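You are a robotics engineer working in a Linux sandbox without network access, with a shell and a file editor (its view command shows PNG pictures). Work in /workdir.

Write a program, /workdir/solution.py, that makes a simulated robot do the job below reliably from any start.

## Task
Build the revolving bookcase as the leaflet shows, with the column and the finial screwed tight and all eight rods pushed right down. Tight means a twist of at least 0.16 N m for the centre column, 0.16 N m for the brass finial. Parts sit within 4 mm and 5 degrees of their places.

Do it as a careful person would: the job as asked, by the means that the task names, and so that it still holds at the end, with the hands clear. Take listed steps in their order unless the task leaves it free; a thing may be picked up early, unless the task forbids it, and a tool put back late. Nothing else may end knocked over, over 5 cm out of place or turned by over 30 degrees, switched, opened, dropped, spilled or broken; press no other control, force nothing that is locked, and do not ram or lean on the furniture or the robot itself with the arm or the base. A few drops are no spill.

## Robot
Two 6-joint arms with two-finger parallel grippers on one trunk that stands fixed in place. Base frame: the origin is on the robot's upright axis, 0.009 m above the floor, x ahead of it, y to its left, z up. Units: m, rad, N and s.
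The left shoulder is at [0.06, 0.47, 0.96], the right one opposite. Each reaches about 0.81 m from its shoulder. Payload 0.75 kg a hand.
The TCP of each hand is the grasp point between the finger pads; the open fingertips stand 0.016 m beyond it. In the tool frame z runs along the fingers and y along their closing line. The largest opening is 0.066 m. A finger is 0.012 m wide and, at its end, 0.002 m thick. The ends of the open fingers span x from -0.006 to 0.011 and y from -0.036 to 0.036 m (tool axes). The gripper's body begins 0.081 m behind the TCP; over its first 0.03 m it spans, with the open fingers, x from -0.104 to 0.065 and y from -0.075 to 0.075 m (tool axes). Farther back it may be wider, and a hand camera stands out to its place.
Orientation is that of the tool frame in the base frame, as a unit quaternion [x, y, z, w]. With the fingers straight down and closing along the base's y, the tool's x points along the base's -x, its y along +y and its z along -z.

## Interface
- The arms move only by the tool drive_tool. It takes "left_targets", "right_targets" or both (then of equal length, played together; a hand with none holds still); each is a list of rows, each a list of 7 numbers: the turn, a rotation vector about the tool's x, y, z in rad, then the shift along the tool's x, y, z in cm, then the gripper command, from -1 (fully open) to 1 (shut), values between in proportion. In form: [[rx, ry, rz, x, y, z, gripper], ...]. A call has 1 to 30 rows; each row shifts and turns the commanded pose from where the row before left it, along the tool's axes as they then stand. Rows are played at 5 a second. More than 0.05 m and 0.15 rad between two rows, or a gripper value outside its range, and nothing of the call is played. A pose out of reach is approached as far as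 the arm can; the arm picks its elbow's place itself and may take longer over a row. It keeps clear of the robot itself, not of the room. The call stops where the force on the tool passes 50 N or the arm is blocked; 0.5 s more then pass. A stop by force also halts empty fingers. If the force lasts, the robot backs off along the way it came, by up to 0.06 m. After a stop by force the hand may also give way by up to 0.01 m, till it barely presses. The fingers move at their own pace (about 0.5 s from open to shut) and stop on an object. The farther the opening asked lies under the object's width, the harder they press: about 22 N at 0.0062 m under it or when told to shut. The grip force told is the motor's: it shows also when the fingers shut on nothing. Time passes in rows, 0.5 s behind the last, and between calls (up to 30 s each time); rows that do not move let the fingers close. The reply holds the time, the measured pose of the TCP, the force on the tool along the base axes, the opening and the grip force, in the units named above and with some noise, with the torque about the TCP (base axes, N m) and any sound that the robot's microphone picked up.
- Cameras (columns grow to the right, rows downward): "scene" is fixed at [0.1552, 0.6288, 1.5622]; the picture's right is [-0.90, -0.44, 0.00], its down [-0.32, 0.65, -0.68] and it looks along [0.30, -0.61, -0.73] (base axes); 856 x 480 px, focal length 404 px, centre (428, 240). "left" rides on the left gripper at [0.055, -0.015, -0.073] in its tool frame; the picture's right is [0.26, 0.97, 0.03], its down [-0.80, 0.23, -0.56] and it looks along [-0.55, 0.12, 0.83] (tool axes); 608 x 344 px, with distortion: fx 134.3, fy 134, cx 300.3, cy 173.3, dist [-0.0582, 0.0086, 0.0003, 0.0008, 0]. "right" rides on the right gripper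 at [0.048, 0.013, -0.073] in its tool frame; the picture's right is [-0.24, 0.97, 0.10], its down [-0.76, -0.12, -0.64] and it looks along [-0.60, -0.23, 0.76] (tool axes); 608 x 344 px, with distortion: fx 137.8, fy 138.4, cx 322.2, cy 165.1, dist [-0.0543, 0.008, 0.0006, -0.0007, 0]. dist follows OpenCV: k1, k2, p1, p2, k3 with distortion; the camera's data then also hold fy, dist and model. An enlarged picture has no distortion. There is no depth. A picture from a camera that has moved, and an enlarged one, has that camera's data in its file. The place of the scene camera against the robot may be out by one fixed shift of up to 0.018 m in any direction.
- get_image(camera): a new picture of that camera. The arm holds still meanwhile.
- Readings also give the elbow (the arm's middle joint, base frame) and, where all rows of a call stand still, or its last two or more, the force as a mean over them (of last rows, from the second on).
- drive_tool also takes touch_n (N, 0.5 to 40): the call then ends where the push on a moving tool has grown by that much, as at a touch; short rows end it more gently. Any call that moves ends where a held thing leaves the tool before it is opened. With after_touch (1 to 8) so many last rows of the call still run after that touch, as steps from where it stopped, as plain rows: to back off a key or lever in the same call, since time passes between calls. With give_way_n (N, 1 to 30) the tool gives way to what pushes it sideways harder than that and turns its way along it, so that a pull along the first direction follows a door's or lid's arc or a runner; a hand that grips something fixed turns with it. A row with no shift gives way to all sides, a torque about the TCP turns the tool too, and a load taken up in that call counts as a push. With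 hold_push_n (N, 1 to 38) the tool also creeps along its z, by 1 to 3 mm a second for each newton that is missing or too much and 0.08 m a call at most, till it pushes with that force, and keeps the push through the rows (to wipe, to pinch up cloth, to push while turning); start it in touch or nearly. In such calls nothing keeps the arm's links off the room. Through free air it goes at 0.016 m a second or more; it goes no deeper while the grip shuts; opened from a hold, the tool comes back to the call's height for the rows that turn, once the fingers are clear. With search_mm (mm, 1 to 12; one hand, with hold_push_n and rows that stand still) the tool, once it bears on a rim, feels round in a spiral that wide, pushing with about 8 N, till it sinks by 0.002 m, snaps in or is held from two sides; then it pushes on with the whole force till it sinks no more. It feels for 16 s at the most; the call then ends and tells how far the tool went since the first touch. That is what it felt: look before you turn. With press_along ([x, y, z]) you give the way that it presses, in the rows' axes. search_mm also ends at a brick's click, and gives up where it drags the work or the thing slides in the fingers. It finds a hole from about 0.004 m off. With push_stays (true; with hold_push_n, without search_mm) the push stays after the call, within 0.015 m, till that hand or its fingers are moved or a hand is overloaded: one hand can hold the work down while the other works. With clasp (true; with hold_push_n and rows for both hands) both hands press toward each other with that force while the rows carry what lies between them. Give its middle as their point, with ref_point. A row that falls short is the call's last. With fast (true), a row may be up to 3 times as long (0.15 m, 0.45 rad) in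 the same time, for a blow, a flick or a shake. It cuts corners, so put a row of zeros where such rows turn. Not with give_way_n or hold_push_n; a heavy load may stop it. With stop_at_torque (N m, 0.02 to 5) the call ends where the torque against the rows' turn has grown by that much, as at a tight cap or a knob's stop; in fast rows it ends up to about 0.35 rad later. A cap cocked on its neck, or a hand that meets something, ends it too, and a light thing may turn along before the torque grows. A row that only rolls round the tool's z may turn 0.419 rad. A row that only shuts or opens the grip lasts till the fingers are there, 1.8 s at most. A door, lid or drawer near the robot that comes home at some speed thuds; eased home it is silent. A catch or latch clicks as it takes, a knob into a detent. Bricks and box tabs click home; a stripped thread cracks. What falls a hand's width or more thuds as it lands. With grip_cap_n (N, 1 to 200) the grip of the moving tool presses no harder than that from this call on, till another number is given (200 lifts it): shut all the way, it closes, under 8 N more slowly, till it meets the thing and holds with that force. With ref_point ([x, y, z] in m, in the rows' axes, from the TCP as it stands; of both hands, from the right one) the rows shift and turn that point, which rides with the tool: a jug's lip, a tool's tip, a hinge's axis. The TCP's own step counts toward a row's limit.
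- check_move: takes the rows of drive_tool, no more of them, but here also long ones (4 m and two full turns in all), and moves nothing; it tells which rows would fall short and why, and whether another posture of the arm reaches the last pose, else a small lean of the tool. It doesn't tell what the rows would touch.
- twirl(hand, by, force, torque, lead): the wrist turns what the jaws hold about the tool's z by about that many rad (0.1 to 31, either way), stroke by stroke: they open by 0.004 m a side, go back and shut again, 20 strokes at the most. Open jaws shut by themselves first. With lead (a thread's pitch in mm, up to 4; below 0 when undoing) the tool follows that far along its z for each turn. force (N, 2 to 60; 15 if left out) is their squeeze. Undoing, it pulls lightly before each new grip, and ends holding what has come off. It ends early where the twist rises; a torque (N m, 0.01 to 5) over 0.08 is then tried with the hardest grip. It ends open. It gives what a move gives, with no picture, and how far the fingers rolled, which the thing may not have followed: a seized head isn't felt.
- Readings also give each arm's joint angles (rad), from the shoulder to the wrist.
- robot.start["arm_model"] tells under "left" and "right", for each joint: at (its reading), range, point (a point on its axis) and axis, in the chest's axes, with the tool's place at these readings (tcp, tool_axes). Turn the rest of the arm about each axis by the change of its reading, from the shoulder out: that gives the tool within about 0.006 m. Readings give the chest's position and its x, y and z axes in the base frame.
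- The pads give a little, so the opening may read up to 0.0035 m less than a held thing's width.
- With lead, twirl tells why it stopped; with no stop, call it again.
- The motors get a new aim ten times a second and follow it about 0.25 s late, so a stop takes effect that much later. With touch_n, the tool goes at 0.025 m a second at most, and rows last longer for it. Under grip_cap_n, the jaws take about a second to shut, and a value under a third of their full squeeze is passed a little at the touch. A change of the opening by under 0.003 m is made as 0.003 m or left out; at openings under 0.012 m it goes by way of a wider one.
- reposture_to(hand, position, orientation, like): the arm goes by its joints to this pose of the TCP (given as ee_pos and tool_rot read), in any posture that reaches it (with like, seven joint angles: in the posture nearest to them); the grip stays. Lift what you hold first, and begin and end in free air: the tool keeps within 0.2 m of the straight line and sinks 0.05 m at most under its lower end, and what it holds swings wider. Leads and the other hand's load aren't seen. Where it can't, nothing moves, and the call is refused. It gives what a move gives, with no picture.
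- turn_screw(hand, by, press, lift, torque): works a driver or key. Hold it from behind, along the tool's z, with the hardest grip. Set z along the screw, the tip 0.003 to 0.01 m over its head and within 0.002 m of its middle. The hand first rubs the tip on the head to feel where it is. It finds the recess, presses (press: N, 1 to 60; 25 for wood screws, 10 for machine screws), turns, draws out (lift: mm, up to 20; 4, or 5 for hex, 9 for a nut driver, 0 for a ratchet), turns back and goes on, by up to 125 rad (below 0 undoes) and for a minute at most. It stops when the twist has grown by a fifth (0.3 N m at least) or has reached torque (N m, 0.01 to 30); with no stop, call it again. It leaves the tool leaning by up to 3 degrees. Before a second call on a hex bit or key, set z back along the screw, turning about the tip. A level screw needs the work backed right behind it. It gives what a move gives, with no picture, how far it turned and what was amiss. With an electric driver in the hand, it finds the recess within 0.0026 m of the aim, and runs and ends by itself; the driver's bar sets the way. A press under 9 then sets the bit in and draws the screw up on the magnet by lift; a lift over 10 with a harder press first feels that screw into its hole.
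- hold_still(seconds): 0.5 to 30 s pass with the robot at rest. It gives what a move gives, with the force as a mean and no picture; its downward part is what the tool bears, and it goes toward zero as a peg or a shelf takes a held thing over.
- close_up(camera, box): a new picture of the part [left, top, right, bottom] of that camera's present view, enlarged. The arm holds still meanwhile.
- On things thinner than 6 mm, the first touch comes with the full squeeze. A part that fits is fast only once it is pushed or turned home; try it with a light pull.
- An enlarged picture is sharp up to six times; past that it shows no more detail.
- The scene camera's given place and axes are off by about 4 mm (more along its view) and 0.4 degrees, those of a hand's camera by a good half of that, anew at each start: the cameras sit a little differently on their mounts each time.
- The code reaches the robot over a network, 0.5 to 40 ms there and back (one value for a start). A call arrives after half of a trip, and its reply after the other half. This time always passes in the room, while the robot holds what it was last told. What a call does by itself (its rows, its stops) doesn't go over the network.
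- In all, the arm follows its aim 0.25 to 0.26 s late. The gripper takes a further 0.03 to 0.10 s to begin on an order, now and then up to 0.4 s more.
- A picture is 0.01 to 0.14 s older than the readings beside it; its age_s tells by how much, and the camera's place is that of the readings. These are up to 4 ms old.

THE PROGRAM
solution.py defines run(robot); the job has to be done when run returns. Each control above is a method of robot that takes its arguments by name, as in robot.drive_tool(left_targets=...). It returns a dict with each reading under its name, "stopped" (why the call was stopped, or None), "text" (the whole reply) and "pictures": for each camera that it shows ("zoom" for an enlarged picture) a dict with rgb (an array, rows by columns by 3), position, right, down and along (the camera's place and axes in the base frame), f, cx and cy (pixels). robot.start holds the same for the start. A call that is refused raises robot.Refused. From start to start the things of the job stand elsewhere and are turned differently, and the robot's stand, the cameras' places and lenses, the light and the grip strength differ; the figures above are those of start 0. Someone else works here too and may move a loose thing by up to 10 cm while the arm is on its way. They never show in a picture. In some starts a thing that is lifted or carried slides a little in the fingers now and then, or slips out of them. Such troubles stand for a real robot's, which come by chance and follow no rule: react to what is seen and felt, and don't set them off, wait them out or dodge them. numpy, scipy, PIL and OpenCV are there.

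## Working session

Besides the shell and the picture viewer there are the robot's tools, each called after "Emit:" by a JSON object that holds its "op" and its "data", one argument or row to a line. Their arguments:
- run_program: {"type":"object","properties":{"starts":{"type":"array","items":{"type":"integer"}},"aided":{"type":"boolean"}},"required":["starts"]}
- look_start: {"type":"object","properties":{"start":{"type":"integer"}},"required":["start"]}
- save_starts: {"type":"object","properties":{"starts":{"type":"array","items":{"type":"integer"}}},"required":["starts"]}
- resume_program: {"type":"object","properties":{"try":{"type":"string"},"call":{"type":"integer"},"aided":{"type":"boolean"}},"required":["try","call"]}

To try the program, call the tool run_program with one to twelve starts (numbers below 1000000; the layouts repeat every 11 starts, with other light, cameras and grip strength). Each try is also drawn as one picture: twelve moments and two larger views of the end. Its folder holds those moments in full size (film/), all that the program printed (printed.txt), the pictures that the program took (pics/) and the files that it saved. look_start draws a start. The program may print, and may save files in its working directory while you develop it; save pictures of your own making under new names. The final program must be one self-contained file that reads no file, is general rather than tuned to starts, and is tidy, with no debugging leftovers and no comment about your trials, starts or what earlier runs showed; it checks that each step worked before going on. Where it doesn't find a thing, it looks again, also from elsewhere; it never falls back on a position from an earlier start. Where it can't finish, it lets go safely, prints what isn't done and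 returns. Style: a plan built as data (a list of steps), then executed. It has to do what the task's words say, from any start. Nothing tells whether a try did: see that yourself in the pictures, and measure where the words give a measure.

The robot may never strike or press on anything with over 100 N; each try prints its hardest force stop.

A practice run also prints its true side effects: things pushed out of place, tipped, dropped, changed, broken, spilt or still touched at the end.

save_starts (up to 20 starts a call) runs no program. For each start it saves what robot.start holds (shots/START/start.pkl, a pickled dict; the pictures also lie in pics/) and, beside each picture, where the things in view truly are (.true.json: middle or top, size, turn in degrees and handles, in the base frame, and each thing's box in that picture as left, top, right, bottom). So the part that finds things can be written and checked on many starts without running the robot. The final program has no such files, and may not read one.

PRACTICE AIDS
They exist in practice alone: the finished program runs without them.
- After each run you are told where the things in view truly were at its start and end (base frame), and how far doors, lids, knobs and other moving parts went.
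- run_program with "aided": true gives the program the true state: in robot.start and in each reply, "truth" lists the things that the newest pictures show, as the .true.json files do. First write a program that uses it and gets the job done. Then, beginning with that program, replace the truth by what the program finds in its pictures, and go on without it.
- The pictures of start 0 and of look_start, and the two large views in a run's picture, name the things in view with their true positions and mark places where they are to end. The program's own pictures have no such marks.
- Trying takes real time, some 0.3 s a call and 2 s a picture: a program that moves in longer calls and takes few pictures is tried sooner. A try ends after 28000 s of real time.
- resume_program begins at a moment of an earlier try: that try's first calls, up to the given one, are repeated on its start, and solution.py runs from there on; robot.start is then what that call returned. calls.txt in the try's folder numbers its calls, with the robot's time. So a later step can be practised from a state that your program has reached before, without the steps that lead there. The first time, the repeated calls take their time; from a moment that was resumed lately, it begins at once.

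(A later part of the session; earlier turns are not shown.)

```bash
cd /workdir && cat src/f_scene.py src/d_kin.py z_dev.py
```

```text
# ---------------------------------------------------------------- what is where

TRUSTED = 0.55
WORK_AREA = np.array([[0.19, -0.66], [0.71, 0.58]])
SLID = spread([12, 12, 0.3], [0, 0, 6])


def rest_poses(kind):
    """The ways a kind of part may rest on the table, with its middle over the origin."""
    def around(frame, span, step):
        return [upright((0, 0, 0), angle * DEG) @ frame for angle in range(0, span, step)]

    if kind in ("shelf", "top"):
        return around(np.eye(4), 90, 10)
    if kind in HOLDERS:
        return around(np.eye(4), 180, 10)
    if kind == "column":
        return [np.eye(4)] + around(pose([-70 * MM, 0, 17.8 * MM], turn(EY * np.pi / 2)), 360, 12)
    return [np.eye(4)]


class Scene:
    """The estimate of the arms, the cameras and the parts, and the ways of looking at them."""

    def __init__(self, robot):
        self.robot, self.belief, self.parts = robot, Belief(), []
        self.arms = [Arm(robot, name, self.belief) for name in ("left", "right")]
        picture = robot.start["pictures"]["scene"]
        self.camera = self.belief.add(Camera("scene", picture, picture_frame(picture)), spread(10, 0.4))
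        self.table = self.belief.add(Node(pose([0, 0, 0.738])), spread([0, 0, 8], 0))
        self.plinth = Body("plinth", np.eye(4))

    @property
    def height(self):
        return self.table.place[2]

    def other(self, arm):
        return self.arms[arm is self.arms[0]]

    def every(self, kind):
        return [part for part in self.parts if part.kind == kind]

    def the(self, kind):
        return self.every(kind)[0]

    def put(self, part, parent, frame, deviations, about=None):
        part.size = self.belief.size
        self.belief.put(part, parent, frame, deviations, about)
        if part not in self.parts:
            self.parts.append(part)

    def rest(self, part, frame, deviations):
        """Notes that a part rests on the table."""
        corners = part.twin(frame).corners()
        lowest = corners[:, 2].min() if tilt(frame) < 0.1 else frame[2, 3] - np.abs(part.outline[:, 0]).max() * part.size * MM
        self.put(part, self.table, shifted(frame, (self.height - lowest) * EZ), deviations, pose(corners.mean(0)))

    def screens(self, camera, *without):
        """All that may stand between a camera and a part."""
        robot = [body for arm in self.arms for body in arm.bodies()[:3 if camera is arm.camera else None]]
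        return [part for part in self.parts if part not in without] + robot + [self.plinth]

    def view(self, camera, points, margin=10 * MM):
        """A close-up of some points, or None if they are out of the camera's sight."""
        box = camera.box(points, margin)
        if box is None:
            return None
        picture = self.robot.close_up(camera=camera.name, box=box)["pictures"]["zoom"]
        for arm in self.arms:
            if camera is arm.camera:
                arm.read_pose(picture_frame(picture) @ inverse(arm.mount))
        return View(picture, camera)

    def fit(self, view, part):
        return Fit(view, part, self.screens(view.camera, part), self.belief.sighting(part, view.camera)[1])

    def observe(self, view, part, leeway=None):
        """Updates a part from a view, and returns the share of its edges that were found; None if it is hidden.

        The leeway (node, deviations, frame) tells what may have moved if the part is not where it was."""
        fit = view and self.fit(view, part)
        if not fit or fit.count < 14:
            return None
        if leeway and (fit.support < 0.75 or fit.surprise > 5):
            before = self.belief.covariance.copy()
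            self.belief.loosen(*leeway)
            wider = self.fit(view, part)
            if wider.count >= 14 and wider.support > max(fit.support + (0.12 if fit.surprise < 5 else -0.02), TRUSTED):
                fit = wider
            else:
                self.belief.covariance = before
        if fit.support < TRUSTED or fit.surprise > 6:
            return min(fit.support, TRUSTED - 0.01)
        self.belief.absorb(fit)
        return fit.support

    def look(self, camera, part, leeway=None):
        doubt = self.belief.doubt(part, camera, part.place)[:3].max()
        return self.observe(self.view(camera, part.corners(), 15 * MM + 2.5 * doubt), part, leeway)

    def tiles(self, camera, area=WORK_AREA):
        """Close-ups that cover an area, each with the middles of the cells that it shows."""
        counts = np.ceil(np.ptp(area, axis=0) / 0.262).astype(int)
        xs, ys = (low + (np.arange(count) + 0.5) * (high - low) / count for low, high, count in zip(*area, counts))
        rows = [np.array([[x, y, self.height] for x in xs]) for y in ys]
        corners = np.array([[x, y, z] for x in (-0.15, 0.15) for y in (-0.22, 0.22) for z in (0, 0.12)])
        views = [(self.view(camera, (cells[:, None] + corners).reshape(-1, 3)), cells) for cells in rows]
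        return [(view, cells) for view, cells in views if view]

    def search(self, sought, tiles, without):
        """The best fit of a body that rests anywhere in the tiles, borne out by a close-up; else None."""
        step = np.clip(0.07 * sought.ball()[1], 3 * MM, 6 * MM if sought.kind == "stand" else 10 * MM)
        others = [part for part in self.parts if part not in without]
        hits = [(*sweep(view, sought.twin(shifted(frame, cell)), others, 0.135, step), view)
                for view, cells in tiles for cell in cells for frame in rest_poses(sought.kind)]
        growth = 0.008 + np.sqrt(self.belief.covariance[0, 0])

        def refit(view, frame, reach):
            part = sought.twin(frame)
            root = np.diag(np.r_[np.zeros(6), growth])
            root[:6, :6] = twists(pose(part.ball()[0]), part.place) * spread([reach / MM, reach / MM, 0.5], [0, 0, 5])
            return Fit(view, part, self.screens(view.camera, *without), root @ root.T)

        rough = [(score, refit(view, frame, step)) for score, frame, view in sorted(hits, key=lambda hit: -hit[0])[:10]]
        rough = [fit for score, fit in sorted(rough, key=lambda pair: -pair[0] - pair[1].support) if fit.count >= 20]
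        close = []
        for fit in rough[:5]:
            if fit.support > max(0.4, rough[0].support - 0.2) and all(norm(fit.found.place - c.body.place) > 0.012 for c in close):
                view = self.view(fit.view.camera, fit.found.corners(), 15 * MM)
                close += [refit(view, fit.found.frame, 3 * MM)] if view else []
        return max((fit for fit in close if fit.support > TRUSTED and fit.count >= 30), key=lambda fit: fit.support, default=None)

    def bare_table(self):
        """Points, 2 cm apart, well within the plain and unbroken surface on which the parts lie."""
        grid = np.stack(np.meshgrid(np.arange(0.17, 0.72, 0.004), np.arange(-0.8, 0.8, 0.004), [self.height]), -1)[:, :, 0]
        points, eye, shape = grid.reshape(-1, 3), self.camera.place, grid.shape[:2]
        view = self.view(self.camera, points[::37])
        tone = np.stack(tones(cv2.GaussianBlur(view.sample(view.project(grid)), (0, 0), 0.8)), -1)

        def grown(mask, cells):
            return cv2.dilate(mask.astype(np.uint8), cv2.getStructuringElement(cv2.MORPH_ELLIPSE, (2 * cells + 1,) * 2)) > 0

        def within(outline):
            hull = ConvexHull(outline[:, :2]).equations
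            return (grid[..., :2] @ hull[:, :2].T + hull[:, 2]).max(-1) < 0

        amid = within(np.concatenate([part.corners() for part in self.parts]))
        hidden = grown(np.isfinite(cast_rays(eye, unit(points - eye), self.screens(self.camera))[0]).reshape(shape), 3)
        plain = (np.abs(tone - np.median(tone[amid & ~hidden], 0)) < [0.6, 0.1, 0.12]).all(-1) & view.shows(view.project(grid))
        smooth = (cv2.morphologyEx(tone, cv2.MORPH_GRADIENT, np.ones((3, 3))) < [0.13, 0.05, 0.06]).all(-1)
        patches = cv2.connectedComponents((~grown(hidden | ~plain | ~smooth, 2)).astype(np.uint8), connectivity=4)[1]
        wide = np.isin(patches, patches[~grown(patches == 0, 9)])
        surface = grown(np.isin(patches, patches[~grown(~amid, 5) | grown(amid, 14) & wide]) & (patches > 0), 2)
        known = within(grid[surface | amid]) & (surface | amid | plain & ~hidden | grown(hidden, 2) & grown(amid, 8))
        return grid[::5, ::5][~grown(~known, 7)[::5, ::5]]


# ---------------------------------------------------------------- arm kinematics

UPPER_ARM, FOREARM, HAND_LENGTH, ELBOW_BEND = 0.30585, 0.3, 0.1998, 0.196
POINTING_DOWN = np.diag([-1.0, 1.0, -1.0])
TOOL_AT_ZERO = turn(-EY * np.pi / 2) @ POINTING_DOWN
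JOINT_RANGE = np.array([[-2.4, -1.2, 0.42, -2.6, 0.3, -2.9], [2.4, 1.17, 2.6, 2.6, 2.14, 2.9]])


def rotations(axis, angles):
    """Rotation matrices about the x, y or z axis (0, 1, 2) for an array of angles."""
    out = np.zeros(np.shape(angles) + (3, 3))
    i, j = (axis + 1) % 3, (axis + 2) % 3
    out[..., axis, axis] = 1
    out[..., i, i] = out[..., j, j] = np.cos(angles)
    out[..., j, i] = np.sin(angles)
    out[..., i, j] = -np.sin(angles)
    return out


def attitude(towards, lean=0.0, roll=0.0):
    """Tool axes with the fingers pointing down, leaned towards a bearing and then rolled."""
    return rotations(2, towards) @ rotations(1, -np.asarray(lean)) @ POINTING_DOWN @ rotations(2, roll)


class Linkage(Node):
    """An arm's geometry. Its corrections are six joint offsets and a shift and turn of its base."""

    def __init__(self, shoulder):
        super().__init__(np.eye(4))
        self.base, self.zero, self.joints = pose(shoulder), np.zeros(6), np.zeros(6)

    def chain(self, joints):
        """Elbows, joint axes and tool poses for an array of joint readings."""
        q = np.moveaxis(joints + self.zero, -1, 0)
        waist = self.base[:3, :3] @ rotations(2, q[0])
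        fore = waist @ rotations(1, q[1] + q[2] - np.pi / 2)
        hand = fore @ rotations(0, q[3]) @ rotations(1, q[4])
        elbow = self.base[:3, 3] + UPPER_ARM * (waist @ rotations(1, q[1] + ELBOW_BEND))[..., 2]
        tool = np.zeros(q.shape[1:] + (4, 4))
        tool[..., :3, :3] = hand @ rotations(0, q[5]) @ TOOL_AT_ZERO
        tool[..., :3, 3] = elbow + FOREARM * fore[..., 0] + HAND_LENGTH * hand[..., 0]
        tool[..., 3, 3] = 1
        return elbow, np.stack([waist[..., 2], waist[..., 1], waist[..., 1], fore[..., 0], hand[..., 1], hand[..., 0]], -2), tool

    def forward(self, joints):
        return self.chain(joints)[2]

    def solve(self, tool):
        """Joint readings for an array of tool poses; not a number where out of reach."""
        tool = inverse(self.base) @ tool
        x, y, z = np.moveaxis(tool[..., :3, 3] - HAND_LENGTH * tool[..., :3, 2], -1, 0)
        square = x * x + y * y + z * z
        with np.errstate(invalid="ignore"):
            lift = np.arccos((UPPER_ARM ** 2 + square - FOREARM ** 2) / (2 * UPPER_ARM * np.sqrt(square)))
            elbow = np.pi + ELBOW_BEND - np.arccos((UPPER_ARM ** 2 + FOREARM ** 2 - square) / (2 * UPPER_ARM * FOREARM))
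        waist, shoulder = np.arctan2(y, x), np.arctan2(np.hypot(x, y), z) - lift - ELBOW_BEND
        fore = rotations(2, waist) @ rotations(1, shoulder + elbow - np.pi / 2)
        m = np.swapaxes(fore, -1, -2) @ tool[..., :3, :3] @ TOOL_AT_ZERO.T
        return np.stack([waist, shoulder, elbow, np.arctan2(m[..., 1, 0], -m[..., 2, 0]),
                         np.arccos(np.clip(m[..., 0, 0], -1, 1)), np.arctan2(m[..., 0, 1], m[..., 0, 2])], -1) - self.zero

    def jacobian(self, joints, point):
        elbow, axes, tool = self.chain(joints)
        pivots = np.array([self.base[:3, 3]] * 2 + [elbow] + [apply(tool, -HAND_LENGTH * EZ)] * 3)
        return np.vstack([np.cross(axes, point - pivots).T, axes.T])

    def read(self, joints):
        self.joints, self.offset = joints, self.forward(joints)

    def motions(self, point):
        return np.hstack([self.jacobian(self.joints, point), twists(self.base, point)])

    def correct(self, step):
        self.zero = self.zero + step[:6]
        self.base = self.base @ pose(step[6:9], turn(step[9:]))
        self.read(self.joints)


# ================================================================ development only
import pickle, time, traceback, os, base64, zlib, io
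np.set_printoptions(precision=1, suppress=True, linewidth=220, legacy='1.25')
class D: setbacks = 0; calls = 0; t = 0; log = None; data = []; view = None; im = None; last = None; hist = []; quiet = None
def log(*a):
    print('[%d]' % D.calls, *a, file=D.log); D.log.flush()
class Pk(pickle.Pickler):
    def persistent_id(s, o):
        if isinstance(o, type) and globals().get(o.__name__) is o and o.__name__ not in ('Rotation', 'ConvexHull'): return o.__name__
        if type(o) is list:
            for k, v in SHAPES.items():
                if v is o: return 'SHAPES[%r]' % k
class Upk(pickle.Unpickler):
    def persistent_load(s, n): return eval(n)
def checkpoint(i, job):
    with open('ck%04d.pkl' % D.calls, 'wb') as f: Pk(f).dump((i, D.calls, job))
def mm(v): return np.round(np.asarray(v) * 1000, 1)
class Proxy:
    def __getattr__(s, n):
        if n.startswith('__'): raise AttributeError(n)
        f = getattr(D.robot, n)
        if n in ('start', 'Refused'): return f
        def g(**k):
            D.calls += 1
            r = f(**k); D.t = r.get('time', D.t)
            if n not in ('close_up', 'get_image'):
                D.last = r
                std = ('ee_pos', 'tool_rot', 'ft_force', 'mean force', 'wrist_torque', 'gripper_width', 'grasp_force', 'joint angles', '_elbow', 'chest', 'joints allow', 'time:')
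                x = [l for l in r['text'].split('\n') if l and not any(q in l for q in std)]
                if x or n != 'drive_tool': log('  !', n, {a: b for a, b in k.items() if 'targets' not in a}, x)
            return r
        return g
def wrapm(cls, name, before=None, after=None):
    f = getattr(cls, name)
    def g(s, *a, **k):
        c = before(s, *a, **k) if before else None
        r = f(s, *a, **k)
        if after: after(s, r, c, *a, **k)
        return r
    setattr(cls, name, g)
def _obs(s, r, c, view, part, leeway=None):
    if view is None: return log('   obs', part.kind, 'out of sight')
    d = gap(part.frame, c)
    with open('obs.pkl', 'ab') as f: Pk(f).dump(dict(n=D.calls, k=view.k, cam=view.camera.name, gains=view.camera.gains, frame=view.frame, f=view.f, part=part.twin(part.frame), on=getattr(part.parent, 'kind', 'table' if part.parent is s.table else 'hand'), cov=s.belief.sighting(part, view.camera)[1], r=r, screens=[(b.kind, b.frame.astype('f4'), b.size) for b in s.screens(view.camera, part)]))
    log('   obs', view.camera.name, part.kind, 'hidden' if r is None else '%.2f' % r, ' '.join('(%.2f n%d s%.1f)' % x for x in D.hist), mm(d[:3]), d[3:] / DEG)
    if D.view is not view: D.view, D.im = view, np.clip(view.rgb, 0, 255).astype(np.uint8)[:, :, ::-1].copy()
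    e = Edges(view, part, s.screens(view.camera, part), 7)
    for p, kd in zip(e.pixels, e.kind):
        cv2.circle(D.im, tuple(int(x) for x in np.round(p * 16)), 14, [(0, 255, 0), (0, 255, 160), (255, 255, 0), (255, 0, 255)][int(kd)] if (r or 0) >= TRUSTED else (0, 0, 255), -1, cv2.LINE_AA, 4)
    cv2.putText(D.im, str(D.calls), (4, 18), 0, 0.6, (0, 255, 255), 2)
    cv2.imwrite('o%04d.jpg' % D.calls, D.im, [1, 85])
D.k = 0
wrapm(View, '__init__', lambda s, *a: (setattr(s, 'k', D.k), setattr(D, 'k', D.k + 1)))
def _pre(s, view, part, leeway=None):
    D.hist = []; return part.frame.copy()
wrapm(Scene, 'observe', _pre, _obs)
wrapm(Scene, 'fit', None, lambda s, r, c, *a: D.hist.append((r.support, r.count, r.surprise)))
wrapm(Scene, 'search', None, lambda s, r, c, b, *a, **k: log(' search', b.kind, r and ('%.2f' % r.support, mm(r.found.place), round(r.found.yaw / DEG), round(tilt(r.found.frame) / DEG), round(r.found.size, 3))))
wrapm(Arm, 'send', lambda s, *a, **k: s.aim.copy(), lambda s, r, c, *a, **k: D.data.append(dict(n=D.calls, h=s.name, before=c, aim=s.aim.copy(), q=s.joints.copy(), f=s.force, tq=D.last[s.name + '_wrist_torque'], w=s.width, load=s.load and s.load.kind)))
wrapm(Arm, 'glide', None, lambda s, r, c, goal, *a, **k: D.quiet is None and log('  glide', s.name, mm(goal[:3, 3]), 'miss', mm(s.miss(goal, s.load and s.load.place)), gap(goal, s.tool.frame)[3:] / DEG, 'F', s.force, 'w', mm(s.width), '' if k.get('free', True) else 'contact'))
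wrapm(Arm, 'trim', lambda *a, **k: D.calls, lambda s, r, c, rider, target, *a, **k: log('  trim', D.calls - c, 'off', mm(rider.place - target)))
wrapm(Arm, 'sink', lambda s, *a, **k: (setattr(D, 'quiet', []), s.push), lambda s, r, c, goal, *a, **k: (log('  sink', r, k, 'miss', mm(s.miss(goal, s.load and s.load.place)), 'push %.0f' % c[1], [round(x) for x in D.quiet], 'F', s.force), setattr(D, 'quiet', None)))
wrapm(Arm, 'follow', None, lambda s, *a, **k: D.quiet is not None and D.quiet.append(s.push))
wrapm(Arm, 'jaws', lambda s, *a, **k: s.tool.place, lambda s, r, c, *a, **k: log('  jaws', s.name, mm(s.width), 'moved', mm(s.tool.place - c), 'F', s.force))
wrapm(Pilot, 'travel', lambda *a, **k: time.process_time(), lambda s, r, c, arm, goal, *a, **k: log(' travel', arm.name, mm(goal[:3, 3]), 'miss', mm(arm.miss(goal)), 'q', np.round(arm.joints / DEG), 'cpu %.1f' % (time.process_time() - c)))
wrapm(Hands, 'seize', lambda s, part, r: log(' take', part.kind, mm(part.place), r.arm.name, round(r.cost, 2), 'dir', np.round(100 * r.hold[:3, 2]), mm(r.hold[:3, 3])))
wrapm(Hands, 'revolve', lambda s, parts, a: log(' revolve %.0f' % (a / DEG)))
wrapm(Arm, 'press', lambda s, *a, **k: s.tool.place, lambda s, r, c, *a, **k: log('  press', np.array(a), 'moved', mm(s.tool.place - c), 'F', s.force, 'twist', s.torque[2]))
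wrapm(Arm, 'yields', lambda s: s.force, lambda s, r, c: r and log('  YIELDS', c))
wrapm(Hands, 'release', lambda s, move, goal, *a: log('  release at', mm(move.arm.load.place - goal.place), 'tilt %.1f' % (tilt(move.arm.load.frame) / DEG)))
wrapm(Hands, 'examine', None, lambda s, r, c, p: log('  examined', p.kind, mm(p.offset[:3, 3] / p.size), 'tilt %.1f' % (tilt(p.frame) / DEG)))
def upgrade(job):
    job.__dict__.setdefault('wanted', None)
    for a in job.scene.arms: a.__dict__.setdefault('torque', np.zeros(3))
    if not hasattr(job.hands, 'posts'):
        job.hands.posts = {}; job.hands.focus = None if job.hands.site is None else (job.hands.site + np.outer([0.06, 0.22], EZ), job.scene.parts)
def state(job):
    log('STATE size %.4f table %.1f' % (job.belief.size, 1000 * job.scene.height), 'site', job.site is not None and mm(job.site))
    for p in job.scene.parts:
        log('  part', p.kind, mm(p.place), 'yaw %.1f tilt %.1f' % (p.yaw / DEG, tilt(p.frame) / DEG), 'on', getattr(p.parent, 'kind', '-'), mm(p.offset[:3, 3] / job.belief.size))
def traced(i, step):
    def act(job, *a):
        log('STEP', i, step.title, 't %.0f cpu %.0f' % (D.t, time.process_time())); D.job = job
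        checkpoint(i, job)
        try: return step.action(job, *a)
        except Setback as e:
            log('SETBACK', e, ' <- '.join(f.name for f in traceback.extract_tb(e.__traceback__)[::-1] if f.name != 'g'))
            checkpoint(i, job)
            D.setbacks += 1
            if D.setbacks > STRICT: raise RuntimeError(str(e))
            raise
    return step._replace(action=act)
_run, _Job = run, Job
def run(robot):
    global PLAN
    D.robot, D.log, first = robot, open('log.txt', 'w'), 0
    if RESUME:
        first, D.calls, job = Upk(io.BytesIO(zlib.decompress(base64.b64decode(RESUME)))).load()
        Job.__init__ = lambda s, r: s.__dict__.update(job.__dict__)
        D.job = job; upgrade(job)
    if FIRST: first = FIRST
    if 'extra' in globals() or LAST < 99: Job.stand_down = lambda s: 0
    PLAN = [traced(i, s) for i, s in enumerate(PLAN)][first:LAST]
    try:
        _run(Proxy())
        if 'extra' in globals(): extra(D.job)
    except Exception as e:
        log(traceback.format_exc()); print('FAILED', repr(e))
    finally:
        checkpoint(first + len(PLAN), D.job) if not os.path.exists('ck%04d.pkl' % D.calls) else 0
        state(D.job); pickle.dump(D.data, open('data.pkl', 'wb')); log('END t %.0f cpu %.0f' % (D.t, time.process_time()))
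```

```bash
cd /workdir && cat src/c_vision.py; cat l.sh o.sh ed.py fk.sh
```

```text
# ---------------------------------------------------------------- pictures and edges

def ramp(value, zero, one):
    return np.clip((value - zero) / (one - zero), 0, 1)


def tones(rgb):
    """Log brightness, redness (red over green) and yellowness (green over blue)."""
    logs = np.log(rgb + np.float32(8))
    return np.log(rgb.mean(-1) + np.float32(8)), logs[..., 0] - logs[..., 1], logs[..., 1] - logs[..., 2]


def likeness(material, bright, red, yellow):
    """How well tones suit a material, from 0 to 1."""
    if material == RED:
        return ramp(red, 0.1, 0.24) * ramp(red - 0.8 * yellow, -0.06, 0.08)
    if material == OAK:
        return ramp(red + yellow, 0.2, 0.42) * ramp(red - yellow, 0.3, 0.12)
    if material == BRASS:
        return ramp(yellow, 0.22, 0.5) * ramp(yellow - red, 0.08, 0.3)
    if material == POLISHED:
        return ramp(red + yellow, 0.1, 0.35)
    if material == PINE:
        return ramp(red + yellow, 0.15, 0.32) * ramp(red - yellow, 0.12, 0.0)
    if material == IRON:
        return ramp(red, 0.12, 0.04) * ramp(yellow, 0.35, 0.2)
    return ramp(np.abs(red) + np.abs(yellow), 0.6, 0.3) if material == STEEL else 0.8


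def colour_cast(rgb):
    """The gains that make the picture's greyish parts grey."""
    pixels = cv2.resize(rgb, None, fx=0.25, fy=0.25, interpolation=cv2.INTER_AREA).reshape(-1, 3).astype(np.float32)
    bright, red, yellow = tones(pixels)
    usable = (bright > np.log(40)) & (bright < np.log(190))
    centre = np.zeros(2)
    for width in (0.25, 0.15, 0.1, 0.07):
        near = usable & (np.hypot(red - centre[0], yellow - centre[1]) < width)
        if near.sum() > 50:
            centre = np.array([np.median(red[near]), np.median(yellow[near])])
    return np.exp([-centre[0], 0, centre[1]]).astype(np.float32)


class View:
    """An undistorted picture and the estimated pose of its camera."""

    def __init__(self, picture, camera):
        self.rgb = cv2.GaussianBlur(picture["rgb"].astype(np.float32), (0, 0), 0.7) * camera.gains
        self.f, self.centre = float(picture["f"]), np.array([picture["cx"], picture["cy"]], float) - 0.5
        self.size = np.array(self.rgb.shape[1::-1])
        self.frame, self.camera = camera.frame, camera
        self.blurred = {1: self.rgb}

    def project(self, points):
        local = apply(inverse(self.frame), points)
        return self.f * local[..., :2] / np.maximum(local[..., 2:], 1e-3) + self.centre

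    def rays(self, pixels):
        flat = (np.asarray(pixels, float) - self.centre) / self.f
        return unit(np.concatenate([flat, np.ones_like(flat[..., :1])], -1) @ self.frame[:3, :3].T)

    def on_level(self, pixels, height):
        rays = self.rays(pixels)
        return self.frame[:3, 3] + rays * (height - self.frame[2, 3]) / np.minimum(rays[..., 2:], -1e-3)

    def shows(self, pixels, margin=2):
        return ((pixels > margin) & (pixels < self.size - 1 - margin)).all(-1)

    def sample(self, pixels, coarse=1):
        if coarse not in self.blurred:
            self.blurred[coarse] = cv2.GaussianBlur(self.rgb, (0, 0), 0.55 * coarse)
        grid = pixels.reshape(len(pixels), -1, 2).astype(np.float32)
        out = cv2.remap(self.blurred[coarse], grid, None, cv2.INTER_LINEAR, borderMode=cv2.BORDER_REPLICATE)
        return out.reshape(*pixels.shape[:-1], 3)


def cast_rays(eye, rays, bodies):
    """The distance and the material at which each ray first meets one of the bodies."""
    reach, material = np.full(len(rays), np.inf), np.full(len(rays), -1)
    for body in bodies:
        middle, radius = body.ball()
        if not (np.linalg.norm(np.cross(rays, middle - eye), axis=1) < radius).any():
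            continue
        local_eye, local_rays = body.local(eye), rays @ body.frame[:3, :3] / (body.size * MM)
        for shape in body.shapes:
            distance, found = shape.hit(local_eye, local_rays)
            material = np.where(distance < reach, found, material)
            reach = np.minimum(reach, distance)
    return reach, material


class Edges:
    """The edges of a body that a view should show, and how well the picture bears them out nearby."""

    def __init__(self, view, body, others, spacing=6.0):
        eye = view.frame[:3, 3]
        corners = body.corners()
        distance = max(norm(corners.mean(0) - eye), 0.05)
        step = min(spacing * distance / view.f, np.ptp(corners, axis=0).max() / 12) / MM
        shapes = body.shapes + MARKS.get(body.kind, [])
        rows = np.concatenate([np.zeros((0, 11))] + [row for shape in shapes for row in shape.edges(body.local(eye), step)])
        rows = rows[view.shows(view.project(body.at(rows[:, :3])), 4)]
        points = body.at(rows[:, :3])
        pixels = view.project(points)
        along = unit(view.project(body.at(rows[:, :3] + 0.1 * rows[:, 3:6])) - pixels)
        across = along[:, ::-1] * [1, -1]
        outward = view.project(body.at(rows[:, :3] + 0.1 * rows[:, 6:9])) - pixels
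        across *= np.where((across * outward).sum(1) < 0, -1, 1)[:, None]
        depth = np.linalg.norm(points - eye, axis=1)
        beside = view.rays(pixels + 2 * across)
        own, behind = cast_rays(eye, beside, [body])
        foreign, backdrop = cast_rays(eye, beside, others)
        front = np.minimum(cast_rays(eye, unit(points - eye), [body])[0] + 4 * MM,
                           cast_rays(eye, view.rays(pixels - 2 * across), others)[0])
        backdrop = np.where(own < foreign, behind, backdrop)
        kind = np.select([rows[:, 9] != OUTLINE, backdrop == rows[:, 10], np.isin([backdrop, rows[:, 10]], WOODS).all(0)],
                         [rows[:, 9], CREASE, OVERLAP], OUTLINE)
        seen = (front > depth - 2 * MM) & (foreign > depth - 3 * MM - 6 * depth / view.f)
        self.view = view
        self.points, self.pixels, self.across = points[seen], pixels[seen], across[seen]
        self.kind, self.material = kind[seen].astype(int), rows[seen, 10]

    def __len__(self):
        return len(self.points)

    def thinned(self, count):
        """A few of the edge samples, spread over the outline."""
        rows = np.flatnonzero(self.kind == self.kind.min())
        rows = rows[np.linspace(0, len(rows) - 1, count).astype(int)]
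        few = copy.copy(self)
        few.points, few.across, few.kind, few.material = self.points[rows], self.across[rows], self.kind[rows], self.material[rows]
        return few

    def jacobian(self, origin):
        """Pixels that each edge moves outward per shift, turn about the origin and growth of the body."""
        local = apply(inverse(self.view.frame), self.points)
        slope = np.c_[self.across, -(self.across * local[:, :2]).sum(1) / local[:, 2]] * self.view.f / local[:, 2:]
        slope, lever = slope @ self.view.frame[:3, :3].T, self.points - origin
        return np.c_[slope, np.cross(lever, slope), (lever * slope).sum(1)]

    def contrast(self, inner, outer):
        """Scores from 0 to 1 how well pairs of tones, in one row for each edge sample, suit the two sides of its edge."""
        score = np.zeros(inner.shape[1:], np.float32)
        for material in np.unique(self.material):
            rows = self.material == material
            within, beyond, kind = inner[:, rows], outer[:, rows], self.kind[rows, None]
            shade, redder, yellower = within - beyond
            tint = np.hypot(redder, 0.7 * yellower)
            if material == IRON:
                outline = 0.6 * np.maximum(-shade, 0.4 * shade) + 1.5 * tint
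            elif material in (STEEL, POLISHED, GLARE):
                outline = np.hypot(0.6 * shade, tint)
            else:
                outline = np.hypot(0.2 * shade, tint) * (1 - 0.7 * likeness(material, *beyond))
            strength = np.choose(kind, [outline, np.hypot(0.35 * shade, tint), np.hypot(0.8 * shade, tint), 0.4 * np.maximum(shade, 0)])
            score[rows] = likeness(material, *within) * strength ** 2 / (strength ** 2 + 0.13 ** 2)
        return score

    def scan(self, reach):
        """Scores every offset, up to reach pixels across each edge, as the edge's true place."""
        coarse = int(np.clip(np.ceil(reach / 28), 1, 6))
        half = int(np.ceil(reach / coarse))
        offsets = np.arange(-half - 3, half + 4) * coarse
        along = self.across[:, ::-1] * [1, -1]
        line = self.pixels[:, None] + offsets[:, None] * self.across[:, None]
        strips = self.view.sample(line[:, None] + (np.array([-1.5, 0, 1.5]) * coarse)[:, None, None] * along[:, None, None], coarse)
        rgb = strips.mean(1)
        tone, middle = np.array(tones(rgb)), np.s_[:, 3:-3]
        score = self.contrast(tone[..., 1:-5], tone[..., 5:-1])
        slope = np.linalg.norm(rgb[:, 2:] - rgb[:, :-2], axis=-1)
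        sideways = np.linalg.norm(strips[:, 2] - strips[:, 0], axis=-1)[middle] / 1.5
        score *= ramp(sideways / (slope[:, 2:-2] + 3), 1.0, 0.5) * self.view.shows(line[middle])
        self.offsets, self.score, self.slope, self.coarse = offsets[3:-3], score, slope[:, 1:-1], coarse

    def match(self, width):
        """The best offset within about width pixels for each edge sample, and its score."""
        before, here, after = self.slope[:, :-2], self.slope[:, 1:-1], self.slope[:, 2:]
        score = self.score * ((here >= before) & (here >= after))
        best = (score * np.exp(-0.5 * (self.offsets / width) ** 2)).argmax(1)
        pick = np.arange(len(best)), best
        bend = np.minimum(before[pick] + after[pick] - 2 * here[pick], -1e-6)
        return self.offsets[best] + self.coarse * np.clip(0.5 * (before[pick] - after[pick]) / bend, -0.5, 0.5), score[pick]


class Fit:
    """Fits a body to a view, within the given covariance of its shift, turn and growth against the camera."""

    def __init__(self, view, body, others, covariance):
        self.view, self.body, self.others = view, body, others
        values, vectors = np.linalg.eigh(covariance)
        self.root = vectors * np.sqrt(np.maximum(values, 1e-14))
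        self.guess = np.zeros(7)
        self.information, self.gradient = np.zeros((7, 7)), np.zeros(7)
        self.support, self.count = 0.0, 0
        spread = self.search()
        if spread:
            for width in np.geomspace(max(spread, 2.5), 1.5, 4) + body.play * view.f / norm(body.place - view.frame[:3, 3]):
                self.refine(width)
        self.found = self.placed()
        self.surprise = norm(self.guess)

    def placed(self):
        step = self.root @ self.guess
        return self.body.twin(nudged(self.body.frame, step[:6]), step[6])

    def search(self):
        """Narrows down the pose by sampling; returns the pixels of doubt that are left, or 0 if nothing shows."""
        edges = Edges(self.view, self.body, self.others, 9.0)
        if len(edges) < 6:
            return 0
        moves = edges.jacobian(self.body.place) @ self.root
        doubt = np.percentile(np.linalg.norm(moves, axis=1), 90)
        edges.scan(np.clip(3.5 * doubt, 6, 160))
        random = np.random.default_rng(0)
        mean, root = np.zeros(7), 1.3 * np.eye(7)
        for blur in np.geomspace(max(0.5 * doubt, 1.5), max(0.06 * doubt, 1.2), 6) / edges.coarse:
            score = cv2.GaussianBlur(cv2.dilate(edges.score, np.ones((1, int(blur) * 2 + 1))), (int(blur) * 4 + 3, 1), 0.7 * blur)
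            trials = mean + random.standard_normal((500, 7)) @ root.T
            index = np.rint((moves @ trials.T - edges.offsets[0]) / edges.coarse).astype(int)
            total = np.take_along_axis(score, index.clip(0, score.shape[1] - 1), 1).mean(0) - 0.004 * (trials ** 2).sum(1)
            best = trials[np.argsort(-total)[:40]]
            mean, root = best[:20].mean(0), np.linalg.cholesky(1.3 * np.cov(best.T) + 1e-6 * np.eye(7))
        self.guess = best[0]
        return max(0.12 * doubt, 2.0)

    def refine(self, width):
        body = self.placed()
        edges = Edges(self.view, body, self.others)
        self.count = len(edges)
        if not self.count:
            self.support = 0.0
            return
        edges.scan(2.5 * width)
        offsets, score = edges.match(width)
        jacobian = edges.jacobian(body.place)
        moves, step = jacobian @ self.root, np.zeros(7)
        trust = np.where((edges.kind == CREASE) | (edges.material == STEEL), 0.3, 1.0)
        for _ in range(4):
            weight = trust * score / (1 + ((offsets - moves @ step) / (0.6 * width)) ** 2) ** 2
            step = np.linalg.solve(moves.T @ (moves * weight[:, None]) + np.eye(7), moves.T @ (weight * offsets) - self.guess)
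        self.guess = self.guess + step
        rest = offsets - moves @ step
        self.information, self.gradient = jacobian.T @ (jacobian * weight[:, None]), jacobian.T @ (weight * rest)
        slack = 1.0 + (0.25 * MM + body.play) * self.view.f / norm(edges.points.mean(0) - self.view.frame[:3, 3])
        self.support = np.average((np.abs(rest) < slack) * ramp(score, 0.1, 0.35), weights=trust)


def sweep(view, body, others, reach, step):
    """Slides a body level, up to reach each way, and returns the best score and the pose that gets it."""
    middle, radius = body.ball()
    zoom = view.f / norm(middle - view.frame[:3, 3])
    edges = Edges(view, body, [], 0.5 * radius * zoom)
    if len(edges) < 10:
        return 0.0, body.frame
    edges.material[edges.material == POLISHED] = BRASS
    ticks = np.arange(-reach, reach, step)
    shifts = np.stack(np.meshgrid(ticks, ticks, [0]), -1).reshape(-1, 3)
    for some, keep in ((edges.thinned(16), 60), (edges, 12)):
        pixels = view.project(some.points[:, None] + shifts)
        across = max(0.7 * step * zoom, 1.5) * some.across[:, None]
        inner, outer = (np.array(tones(view.sample(pixels + side * across))) for side in (-1, 1))
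        score = np.average(some.contrast(inner, outer) * view.shows(pixels), 0, np.where(some.kind < CREASE, 1, 0.1))
        best = np.argsort(-score)[:keep]
        shifts, score = shifts[best], score[best]
    for other in others:
        score *= other.distance(middle + shifts) > 3 * MM
    return score.max(), shifted(body.frame, shifts[score.argmax()])
#!/bin/bash
# l.sh RUNDIR FROM TO [grep -E pattern]
awk -v a=$2 -v b=$3 '/^\[/{n=substr($1,2)+0; if(n>=a&&n<=b&&$2!="part"&&$2!="Traceback")print}' runs/$1/log.txt | grep -E "${4:-.}" | sed -E 's/ +/ /g; s/\[ /[/g; s/ \]/]/g; s/-0\.([] ])/0\1/g; s/\.([] ])/\1/g; s/ \[0 0 0\]//g; s/([^0-9])0\.([0-9])/\1.\2/g' | sed -E 's/([0-9])\.\./\1./g' | cut -c1-170
#!/bin/bash
# o.sh RUNDIR COLS SCALE n n n...
d=runs/$1; c=$2; s=$3; shift 3; rm -f v/a.png
python3 mont.py $c $s $(for n in "$@"; do printf "$d/o%04d.jpg " $n; done)
def sub(f,a,b):
    f='/workdir/src/'+f+'.py'
    s=open(f).read(); assert s.count(a)==1,(f,s.count(a),a); open(f,'w').write(s.replace(a,b))
def method(f,name,text):
    """replace def/class `name` (with its indentation) by text"""
    import re
    f='/workdir/src/'+f+'.py';s=open(f).read()
    m=list(re.finditer(r'^( *)(def|class) '+name+r'\b',s,re.M));assert len(m)==1,(name,len(m));m=m[0]
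    e=re.compile(r'\n+(?= {0,%d}\S)'%len(m.group(1))).search(s,m.end())
    open(f,'w').write(s[:m.start()]+text.strip('\n')+(s[e.start():] if e else '\n'))
#!/bin/bash
cd /workdir; (timeout 550 python3 fake.py ck/s{0,1,2,3,4}/ck0000.pkl & timeout 550 python3 fake.py ck/s{5,7,8,9,10}/ck0000.pkl; wait)
```

```bash
cd /workdir && grep -E "STEP|SETB|revolve|END" runs/028_start11/log.txt | head -60
```

```text
[558] STEP 8 partition 1 in its groove t 0 cpu 0
[614] STEP 9 partition 2 in its groove t 1028 cpu 5
[665] STEP 10 partition 3 in its groove t 1092 cpu 8
[718] STEP 11 partition 4 in its groove t 1168 cpu 10
[718]  revolve -90
[802] STEP 12 partitions upright t 1297 cpu 15
[807] STEP 13 top board on the pin t 1297 cpu 15
[870] STEP 14 rod 1 pushed down t 1397 cpu 17
[952] STEP 15 rod 2 pushed down t 1500 cpu 20
[1037] STEP 16 rod 3 pushed down t 1606 cpu 23
[1037]  revolve -90
[1140] STEP 17 rod 4 pushed down t 1760 cpu 27
[1269] STEP 18 rod 5 pushed down t 1909 cpu 32
[1269]  revolve -91
[1377] STEP 19 rod 6 pushed down t 2076 cpu 37
[1523] STEP 20 rod 7 pushed down t 2244 cpu 42
[1523]  revolve -91
[1629] STEP 21 rod 8 pushed down t 2406 cpu 46
[1973] STEP 22 finial screwed tight t 2780 cpu 58
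[2191] END t 3175 cpu 67
```

```bash
cd /workdir && ./l.sh 028_start11 870 1037 | grep -vE "obs (scene|left|right) (shelf|top)" | cut -c1-140
```

```text
[870] examined top [0 .1 131] tilt .2
[870] STEP 14 rod 1 pushed down t 1397 cpu 17
[870] take rod [535.4 -359.5 737.1] right .24 dir [-24 -24 -94] [1.2 1.2 189.5]
[871] travel left [312.9 409 914.5] miss [.5 1.8 .6] q [22 22 126 -53 96 127] cpu .0
[873] travel right [537 -358.1 976.5] miss [-.6 -1.3 1.6] q [17 19 83 -12 67 54] cpu .0
[874] obs right rod .76 (.76 n169 s1.4) [.2 -.2 -.1] [-.3 -.2 0]
[875] glide right [536.6 -357.3 961.4] miss [-.2 -.2 .3] [-.6 .2 .1] F [.7 0 1.6] w 33.6 
[876] obs right rod .82 (.82 n165 s1.5) [.3 -.3 -.4] [-.1 -.1 0]
[877] glide right [536.7 -357.4 929.9] miss [.5 -1.1 .5] [-.3 0 -.1] F [1.1 .2 1.5] w 33.6 
[878] obs right rod .84 (.84 n158 s1.9) [.2 -.4 -.5]
[880] trim 2 off [-.7 .5 -1.1]
[881] jaws right 12.3 moved [0 .5 0] F [-2.6 -.8 .3]
[882] glide right [536.1 -356.6 974.4] miss [1.7 .5 .7] [0 -.4 .2] F [-.3 .2 -2.6] w 12.3 
[883] obs right rod .93 (.93 n139 s.8) [4.5 -1.6 0] [-.5 -1.4 .1]
[884] obs scene rod .99 (.99 n85 s1.2) [-1.9 1.5 -.2] [.5 .7 0]
[885] obs left rod hidden (.00 n0 s.0)
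[888] travel right [219.8 -21.9 1152.9] miss [1.6 -1.1 5.3] q [64 17 52 15 98 -45] cpu .1
[892] obs right rod .93 (.93 n159 s.9) [.8 -1.2 0] [-.4 -.2 0]
[893] obs scene rod .97 (.97 n192 s1.6) [-.1 -.2 .5] [.1 0 0]
[894] obs left rod .99 (.99 n70 s1.0) [0 0 .1]
[895] glide right [219.7 -21.5 1144.4] miss [-2.8 -1.7 .7] [0 .4 0] F [2.2 5.5 3.3] w 12.3 
[896] glide right [219.7 -21.5 1144.4] miss [-1.5 .2 2.1] [.3 .2 .3] F [2.3 4.3 1.8] w 12.3 
[897] glide right [219.7 -21.5 1136.4] miss [-1.3 0 .6] [.1 .2 -.1] F [2.4 5.2 2.9] w 12.3 
[901] obs right rod .94 (.94 n162 s.6) [.2 0 0] [0 -.1 0]
[902] obs scene rod .96 (.96 n190 s1.1) [0 -.1 0]
[903] obs left rod 1.00 (1.00 n73 s1.0) [-.1 .1 .1]
[905] trim 2 off [0 -.1 3.3]
[910] sink True {'swinging': True} miss [2.4 2.6 .9] push 0 [-1, 0, 2, -1, 0] F [-.8 -1.5 -.7]
[912] obs right rod .87 (.87 n151 s4.5) [2.9 .3 -.1] [.1 -.9 .4]
[913] obs scene rod .98 (.98 n174 s1.0) [.1 -.3 0] [-.1 0 0]
[914] obs left rod .98 (.98 n74 s1.5) [-.4 1 .1] [.3 .1 0]
[916] glide right [219.4 -21 976] miss [-.7 0 -2] [0 0 .1] F [.5 .4 1.5] w 12.3 
[920] obs right rod .82 (.82 n135 s1.2) [1.1 -1.6 0] [-.5 -.4 0]
[921] obs scene rod .90 (.90 n129 s1.8) [-.4 .7 -.1] [.2 .1 0]
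[922] obs left rod .93 (.93 n109 s2.3) [-.5 .8 0] [.3 .1 0]
[925] trim 3 off [.4 1.7 5.4]
[931] sink True {'swinging': True} miss [3.2 2.2 -.1] push -0 [0, -1, 1, 1, 2, 4] F [.1 -1 4.1]
[933] obs right rod .86 (.86 n124 s4.0) [2.9 -.5 .1] [-.2 -.9 .4]
[934] obs scene rod .90 (.90 n116 s.5) [-.2 .4 0] [.1 .1 0]
[935] obs left rod .96 (.96 n86 s.6) [-.2 .5 0] [.2 .1 0]
[936] press [12] moved [-1.5 .7 -.8] F [.9 .5 12.6] twist .01
[937] obs right rod .87 (.87 n125 s3.6) [2.5 -.1 .2] [-.1 -.8 .3]
[938] obs scene rod .91 (.91 n120 s.3) [-.1 .3 0] [.1 0 0]
[939] obs left rod .92 (.92 n88 s.3) [0 -.1 .1]
[940] release at [-.6 -.5 -2.2] tilt 1.3
[944] trim 4 off [.3 -.2 .5]
[946] jaws right 33.9 moved [-1.9 .5 .1] F [-.9 -.8 1.5]
[947] glide right [217.8 -20.4 998.3] miss [1.2 1.5 3.7] [.4 -.4 .2] F [.1 -.4 -2.1] w 34.3 
[952] obs right rod .89 (.89 n159 s1.8) [.2 .2 .5] [-.5 .1 0]
[952] examined rod [98.2 -98.2 6.5] tilt .5
[952] STEP 15 rod 2 pushed down t 1500 cpu 20
[952] take rod [524.7 -312.8 737] right .28 dir [17 -30 -94] [-.8 1.4 189.4]
[954] travel right [526.2 -312.8 976.4] miss [1.1 -.4 5.1] q [12 16 87 16 61 -34] cpu .0
[955] obs right rod .86 (.86 n158 s1.6) [-.2 .8 -.3] [.2 0 0]
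[956] glide right [525.9 -312.6 961.1] miss [-.4 -1.4 -1.3] [0 -.1 -.1] F [.7 0 1.8] w 34.3 
[957] obs right rod .88 (.88 n163 s1.2) [.1 .2 -.3]
[958] glide right [525.9 -312.5 929.8] miss [.6 .7 1.1] [.2 -.1 -.1] F [.7 .1 1.6] w 34.3 
[959] obs right rod .88 (.88 n156 s1.1) [.1 .2 -.2]
[961] trim 2 off [.7 .2 -.6]
[962] jaws right 12.3 moved [0 0 .2] F [1.6 .5 -.5]
[963] glide right [526.7 -312.1 975.3] miss [1.3 .8 .6] [.2 -.1 .3] F [0 .1 -2.5] w 12.3 
[964] obs right rod .93 (.93 n139 s1.1) [4.6 3.5 0] [1 -1.3 0]
[965] obs scene rod .95 (.95 n94 s2.0) [-2.7 -2 0] [-.6 .9 0]
[966] obs left rod hidden (.00 n0 s.0)
[968] travel right [234.4 16.7 1153.5] miss [5.6 .4 6.4] q [66 26 37 11 101 -28] cpu .1
[972] obs right rod .95 (.95 n163 s.6) [-.2 .4 -.2] [.1 .1 0]
[973] obs scene rod .98 (.98 n191 s1.1) [0 -.8 .3] [-.2 0 0]
[974] obs left rod .99 (.99 n77 s.8) [0 .1 .1]
[975] glide right [234.2 16.8 1145.4] miss [-3.3 -1 -.9] [.1 .2 -.1] F [1.8 4.1 2.1] w 12.3 
[976] glide right [234.2 16.8 1145.4] miss [.1 -.7 1.5] [.2 -.1 -.1] F [3 6.4 4] w 12.3 
[977] glide right [234.2 16.8 1137.4] miss [-.3 -1.5 .8] [-.3 -.1 .4] F [2.9 6.2 3.5] w 12.3 
[981] obs right rod .96 (.96 n163 s.5) [-.1 -.2 -.1] [-.1 0 0]
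[982] obs scene rod .98 (.98 n191 s.5) [0 -.1 .1]
[983] obs left rod 1.00 (1.00 n91 s.5)
[986] trim 3 off [.2 .5 6.7]
[992] sink True {'swinging': True} miss [1.7 -1.7 5.8] push 0 [1, 0, 1, 1, 0, -2] F [-2.2 -4.7 -3.1]
[994] obs right rod .95 (.95 n149 s1.2) [.4 1.2 -.1] [.4 -.1 .1]
[995] obs scene rod .95 (.95 n168 s.8) [.1 -.3 .1] [-.1 0 0]
[996] obs left rod .99 (.99 n94 s1.3) [.1 -.4 0] [-.1 0 0]
[998] glide right [233.9 17 977.1] miss [-.2 -2.5 -1.8] [-.5 0 -.3] F [0 .8 1.3] w 12.3 
[999] glide right [233.9 17 977.1] miss [-.5 -.4 -.5] [.1 .4 .1] F [.4 .2 .6] w 12.3 
[1003] obs right rod .87 (.87 n31 s.4) [-.1 .1 0]
[1004] obs scene rod .98 (.98 n125 s1.2) [.1 -2 .1] [-.6 0 0]
[1005] obs left rod .91 (.91 n69 s.7) [-.2 0 0] [0 .1 0]
[1013] trim 8 off [.3 2 7.4]
[1018] sink False {'swinging': True} miss [3.2 -.5 -2.6] push -2 [0, 0, 1, 1, 4] F [-1.5 -2.6 3.6]
[1020] obs right rod .81 (.81 n23 s.4) [0 0 -.1]
[1021] obs scene rod .94 (.94 n121 s2.8) [1.8 -.3 -.1] [-.1 -.6 .2]
[1022] obs left rod .87 (.87 n49 s1.2) [.4 -1.2 .1] [-.4 -.1 0]
[1023] press [12] moved [-.9 .1 -2] F [.7 .8 11.3] twist -.02
[1024] obs right rod .79 (.79 n17 s.4) [0 0 .1]
[1025] obs scene rod .83 (.83 n114 s2.3) [1.5 -.1 .1] [0 -.4 .2]
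[1026] obs left rod .96 (.96 n48 s.9) [.3 -1.2 0] [-.4 -.1 0]
[1027] release at [-1.4 -2.7 -1.2] tilt 2.3
[1029] trim 2 off [.8 .1 .3]
[1031] jaws right 34.3 moved [-2.6 .9 .5] F [0 1.4 2]
[1032] glide right [232.4 18.3 1000.5] miss [.3 .5 3.4] [.5 -.2 .2] F [-.3 -.4 -2.1] w 34.3 
[1037] obs left rod .88 (.88 n54 s.6) [0 0 -.1] [0 -.2 0]
[1037] examined rod [57.1 -98.3 5.9] tilt .2
[1037] STEP 16 rod 3 pushed down t 1606 cpu 23
[1037] revolve -90
[1037] take rod [234.1 17.6 772] left .78 dir [0 0 -100] [-2.6 -1.5 189.2]
```

```bash
cd /workdir && ./l.sh 028_start11 1640 1800 | grep -vE "obs (scene|left|right) (shelf|top)" | cut -c1-120
```

```text
[1640] obs right rod .93 (.93 n134 s.7) [-1.2 .9 .1] [.2 .6 0]
[1641] obs scene rod .82 (.82 n119 s4.9) [2.1 .4 -.1] [.1 -.7 0]
[1642] obs left rod .98 (.98 n80 s2.1) [.5 .1 0] [0 -.2 0]
[1644] travel right [221.5 -21.4 1154.8] miss [3.1 -2.7 4.4] q [64 18 50 16 100 -46] cpu .0
[1648] obs right rod .89 (.89 n158 s.9) [-.3 1.5 -.1] [.5 .1 0]
[1649] obs scene rod .96 (.96 n192 s.9) [-.2 .3 .1] [.2 .1 0]
[1650] obs left rod .96 (.96 n126 s1.3) [-.1 .2 0] [.1 0 0]
[1651] glide right [221.4 -21.1 1146.8] miss [-2.1 .2 3] [.2 0 .7] F [2.8 5.7 3.2] w 12.3 
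[1652] glide right [221.4 -21.1 1138.8] miss [-.6 -.3 1.2] [.1 0 -.1] F [3 5.3 3] w 12.3 
[1656] obs right rod .90 (.90 n161 s.4) [.2 0 .1] [0 -.1 0]
[1657] obs scene rod .98 (.98 n189 s.9) [-.1 .1 -.1]
[1658] obs left rod .97 (.97 n113 s.7) [-.1 0 -.1]
[1667] trim 9 off [.4 -.1 6.9]
[1672] sink True {'swinging': True} miss [1.4 -1.4 -.4] push -1 [0, 0, -1, 1, 0] F [-.6 -1.6 -.7]
[1674] obs right rod .91 (.91 n153 s.8) [.4 .3 .1] [.1 -.1 .1]
[1675] obs scene rod .97 (.97 n172 s.9) [.3 -.6 0] [-.2 -.1 0]
[1676] obs left rod .95 (.95 n110 s1.5) [.1 -.5 -.2] [-.1 0 0]
[1678] glide right [220.6 -21.1 978] miss [-1.3 .5 -.5] [.1 .2 -.1] F [.1 1 1.1] w 12.3 
[1682] obs right rod .87 (.87 n131 s1.4) [-.2 -1.7 .1] [-.5 .1 -.1]
[1683] obs scene rod .93 (.93 n124 s1.0) [-.1 -.1 .1]
[1684] obs left rod .91 (.91 n86 s1.1) [-.2 0 .1]
[1695] YIELDS [-9.4 -6.6 -4.6]
[1695] trim 11 off [-4.9 .8 8]
[1698] sink False {'swinging': True} miss [9 -1.3 -14.2] push -2 [0, 1, 4] F [-7.3 -4.3 4.2]
[1700] obs right rod .85 (.22 n127 s1.8) (.85 n130 s1.0) [-7.2 -.1 .7] [0 2.3 -.9]
[1701] obs scene rod .85 (.85 n135 s1.1) [-.3 .2 -.3] [0 .1 .3]
[1702] obs left rod .88 (.88 n83 s1.7) [.4 -.8 0] [-.3 -.1 0]
[1703] glide right [220 -21.3 980.7] miss [-1.5 .4 2.4] [.1 0 .2] F [-2.4 2.8 -1.5] w 12.3 
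[1707] obs right rod .77 (.77 n131 s.7) [.3 -1.2 .1] [-.4 -.1 0]
[1708] obs scene rod .93 (.93 n120 s1.4) [.1 -1.1 -.1] [-.4 -.1 0]
[1709] obs left rod .97 (.97 n86 s1.1) [-.1 0 .1] [0 0 -.1]
[1715] trim 6 off [.4 1.6 5.9]
[1719] sink False {'swinging': True} miss [5.6 -2 -9.5] push -1 [1, 2, 3, 5] F [-7.2 -5.5 4.4]
[1721] obs right rod .83 (.83 n121 s2.0) [-1.4 -.2 .1] [-.1 .4 -.2]
[1722] obs scene rod .68 (.68 n137 s1.5) (.67 n136 s.6) [.4 -1.2 -.1] [-.4 -.1 0]
[1723] obs left rod .92 (.92 n84 s1.5) [-.3 .3 0] [.1 .1 0]
[1724] glide right [220.1 -22.1 975.6] miss [-.9 -1.1 .1] [.2 -.2 .3] F [-2.5 3.1 -.7] w 12.6 
[1728] obs right rod .82 (.82 n132 s.8) [-.2 -.8 0] [-.2 .1 0]
[1729] obs scene rod .95 (.95 n124 s1.0) [-.2 0 0]
[1730] obs left rod .96 (.96 n87 s1.1) [-.1 0 .1]
[1740] YIELDS [-7.6 -1.9 -2.9]
[1740] trim 10 off [-1.1 3 7]
[1743] sink False {'swinging': True} miss [4.4 -4.7 -12.1] push -2 [1, 2, 4] F [-9.2 -4.5 4]
[1745] obs right rod .86 (.86 n126 s1.9) [-1.5 .5 0] [.2 .5 -.2]
[1746] obs scene rod .91 (.91 n133 s1.5) [-.3 -.1 0] [0 .1 0]
[1747] obs left rod .89 (.89 n87 s.9) [0 -.1 .1]
[1748] glide right [220.3 -20.9 978.2] miss [-.6 .1 1.5] [.1 -.3 .3] F [-4.1 2.2 -2] w 12.6 
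[1752] obs right rod .84 (.84 n132 s2.2) [-1.1 -1 0] [-.3 .4 -.2]
[1753] obs scene rod .92 (.92 n122 s1.3) [-.2 0 -.1] [0 .1 0]
[1754] obs left rod .91 (.91 n87 s1.2) [-.2 .1 .1]
[1756] YIELDS [-8 -4 -5.3]
[1756] trim 2 off [-.3 .9 6.6]
[1760] sink False {'swinging': True} miss [5.6 -5.4 -11.1] push -2 [-2, 0, 3, 4] F [-10.1 -6.8 4.1]
[1762] obs right rod .83 (.83 n121 s1.8) [-1.1 -.3 0] [-.1 .4 -.1]
[1763] obs scene rod .86 (.86 n139 s.9) [-.1 -.4 -.1] [-.2 0 0]
[1764] obs left rod .90 (.90 n88 s1.6) [.3 -.5 .1] [-.2 -.1 0]
[1765] glide right [218.8 -20.2 977.4] miss [-2.1 -1.9 -.2] [-.2 0 .1] F [-3.2 2.3 -1.6] w 12.6 
[1766] glide right [218.8 -20.2 977.4] miss [-3.2 -.6 -.8] [-.2 .3 .2] F [-2.9 2.2 -2.6] w 12.6 
[1767] glide right [218.8 -20.2 977.4] miss [-3.8 1.6 -.5] [.1 .3 -.1] F [-3.2 -1.4 -1.6] w 12.6 
[1768] glide right [218.8 -20.2 977.4] miss [-2.8 .4 -.7] [0 .2 .1] F [-2.4 -1.5 -1.2] w 12.6 
[1772] obs right rod .74 (.74 n133 s1.1) (.50 n135 s.6) [-.1 -1.2 0] [-.4 0 0]
[1773] obs scene rod .90 (.90 n122 s1.4) [-.2 0 -.2] [-.1 0 0]
[1774] obs left rod .97 (.97 n88 s1.1) [-.2 .1 0]
[1788] trim 14 off [3.5 2 7]
[1793] sink False {'swinging': True} miss [-2 -5.7 -9.2] push -0 [1, 0, 2, 4, 7] F [-1 -1.2 6.9]
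[1795] obs right rod .88 (.36 n120 s2.7) (.88 n121 s1.5) [10.2 .1 1.3] [.3 -3.2 .5]
[1796] obs scene rod .88 (.88 n123 s1.1) [-.1 .5 -.9] [-.1 0 .3]
[1797] obs left rod .95 (.95 n67 s.5) [-.1 .1 0]
[1798] glide right [221.3 -20.7 976.2] miss [.7 -.4 1.5] [-.2 .3 -.3] F [-2.3 -3.4 -1.3] w 12.3 
```

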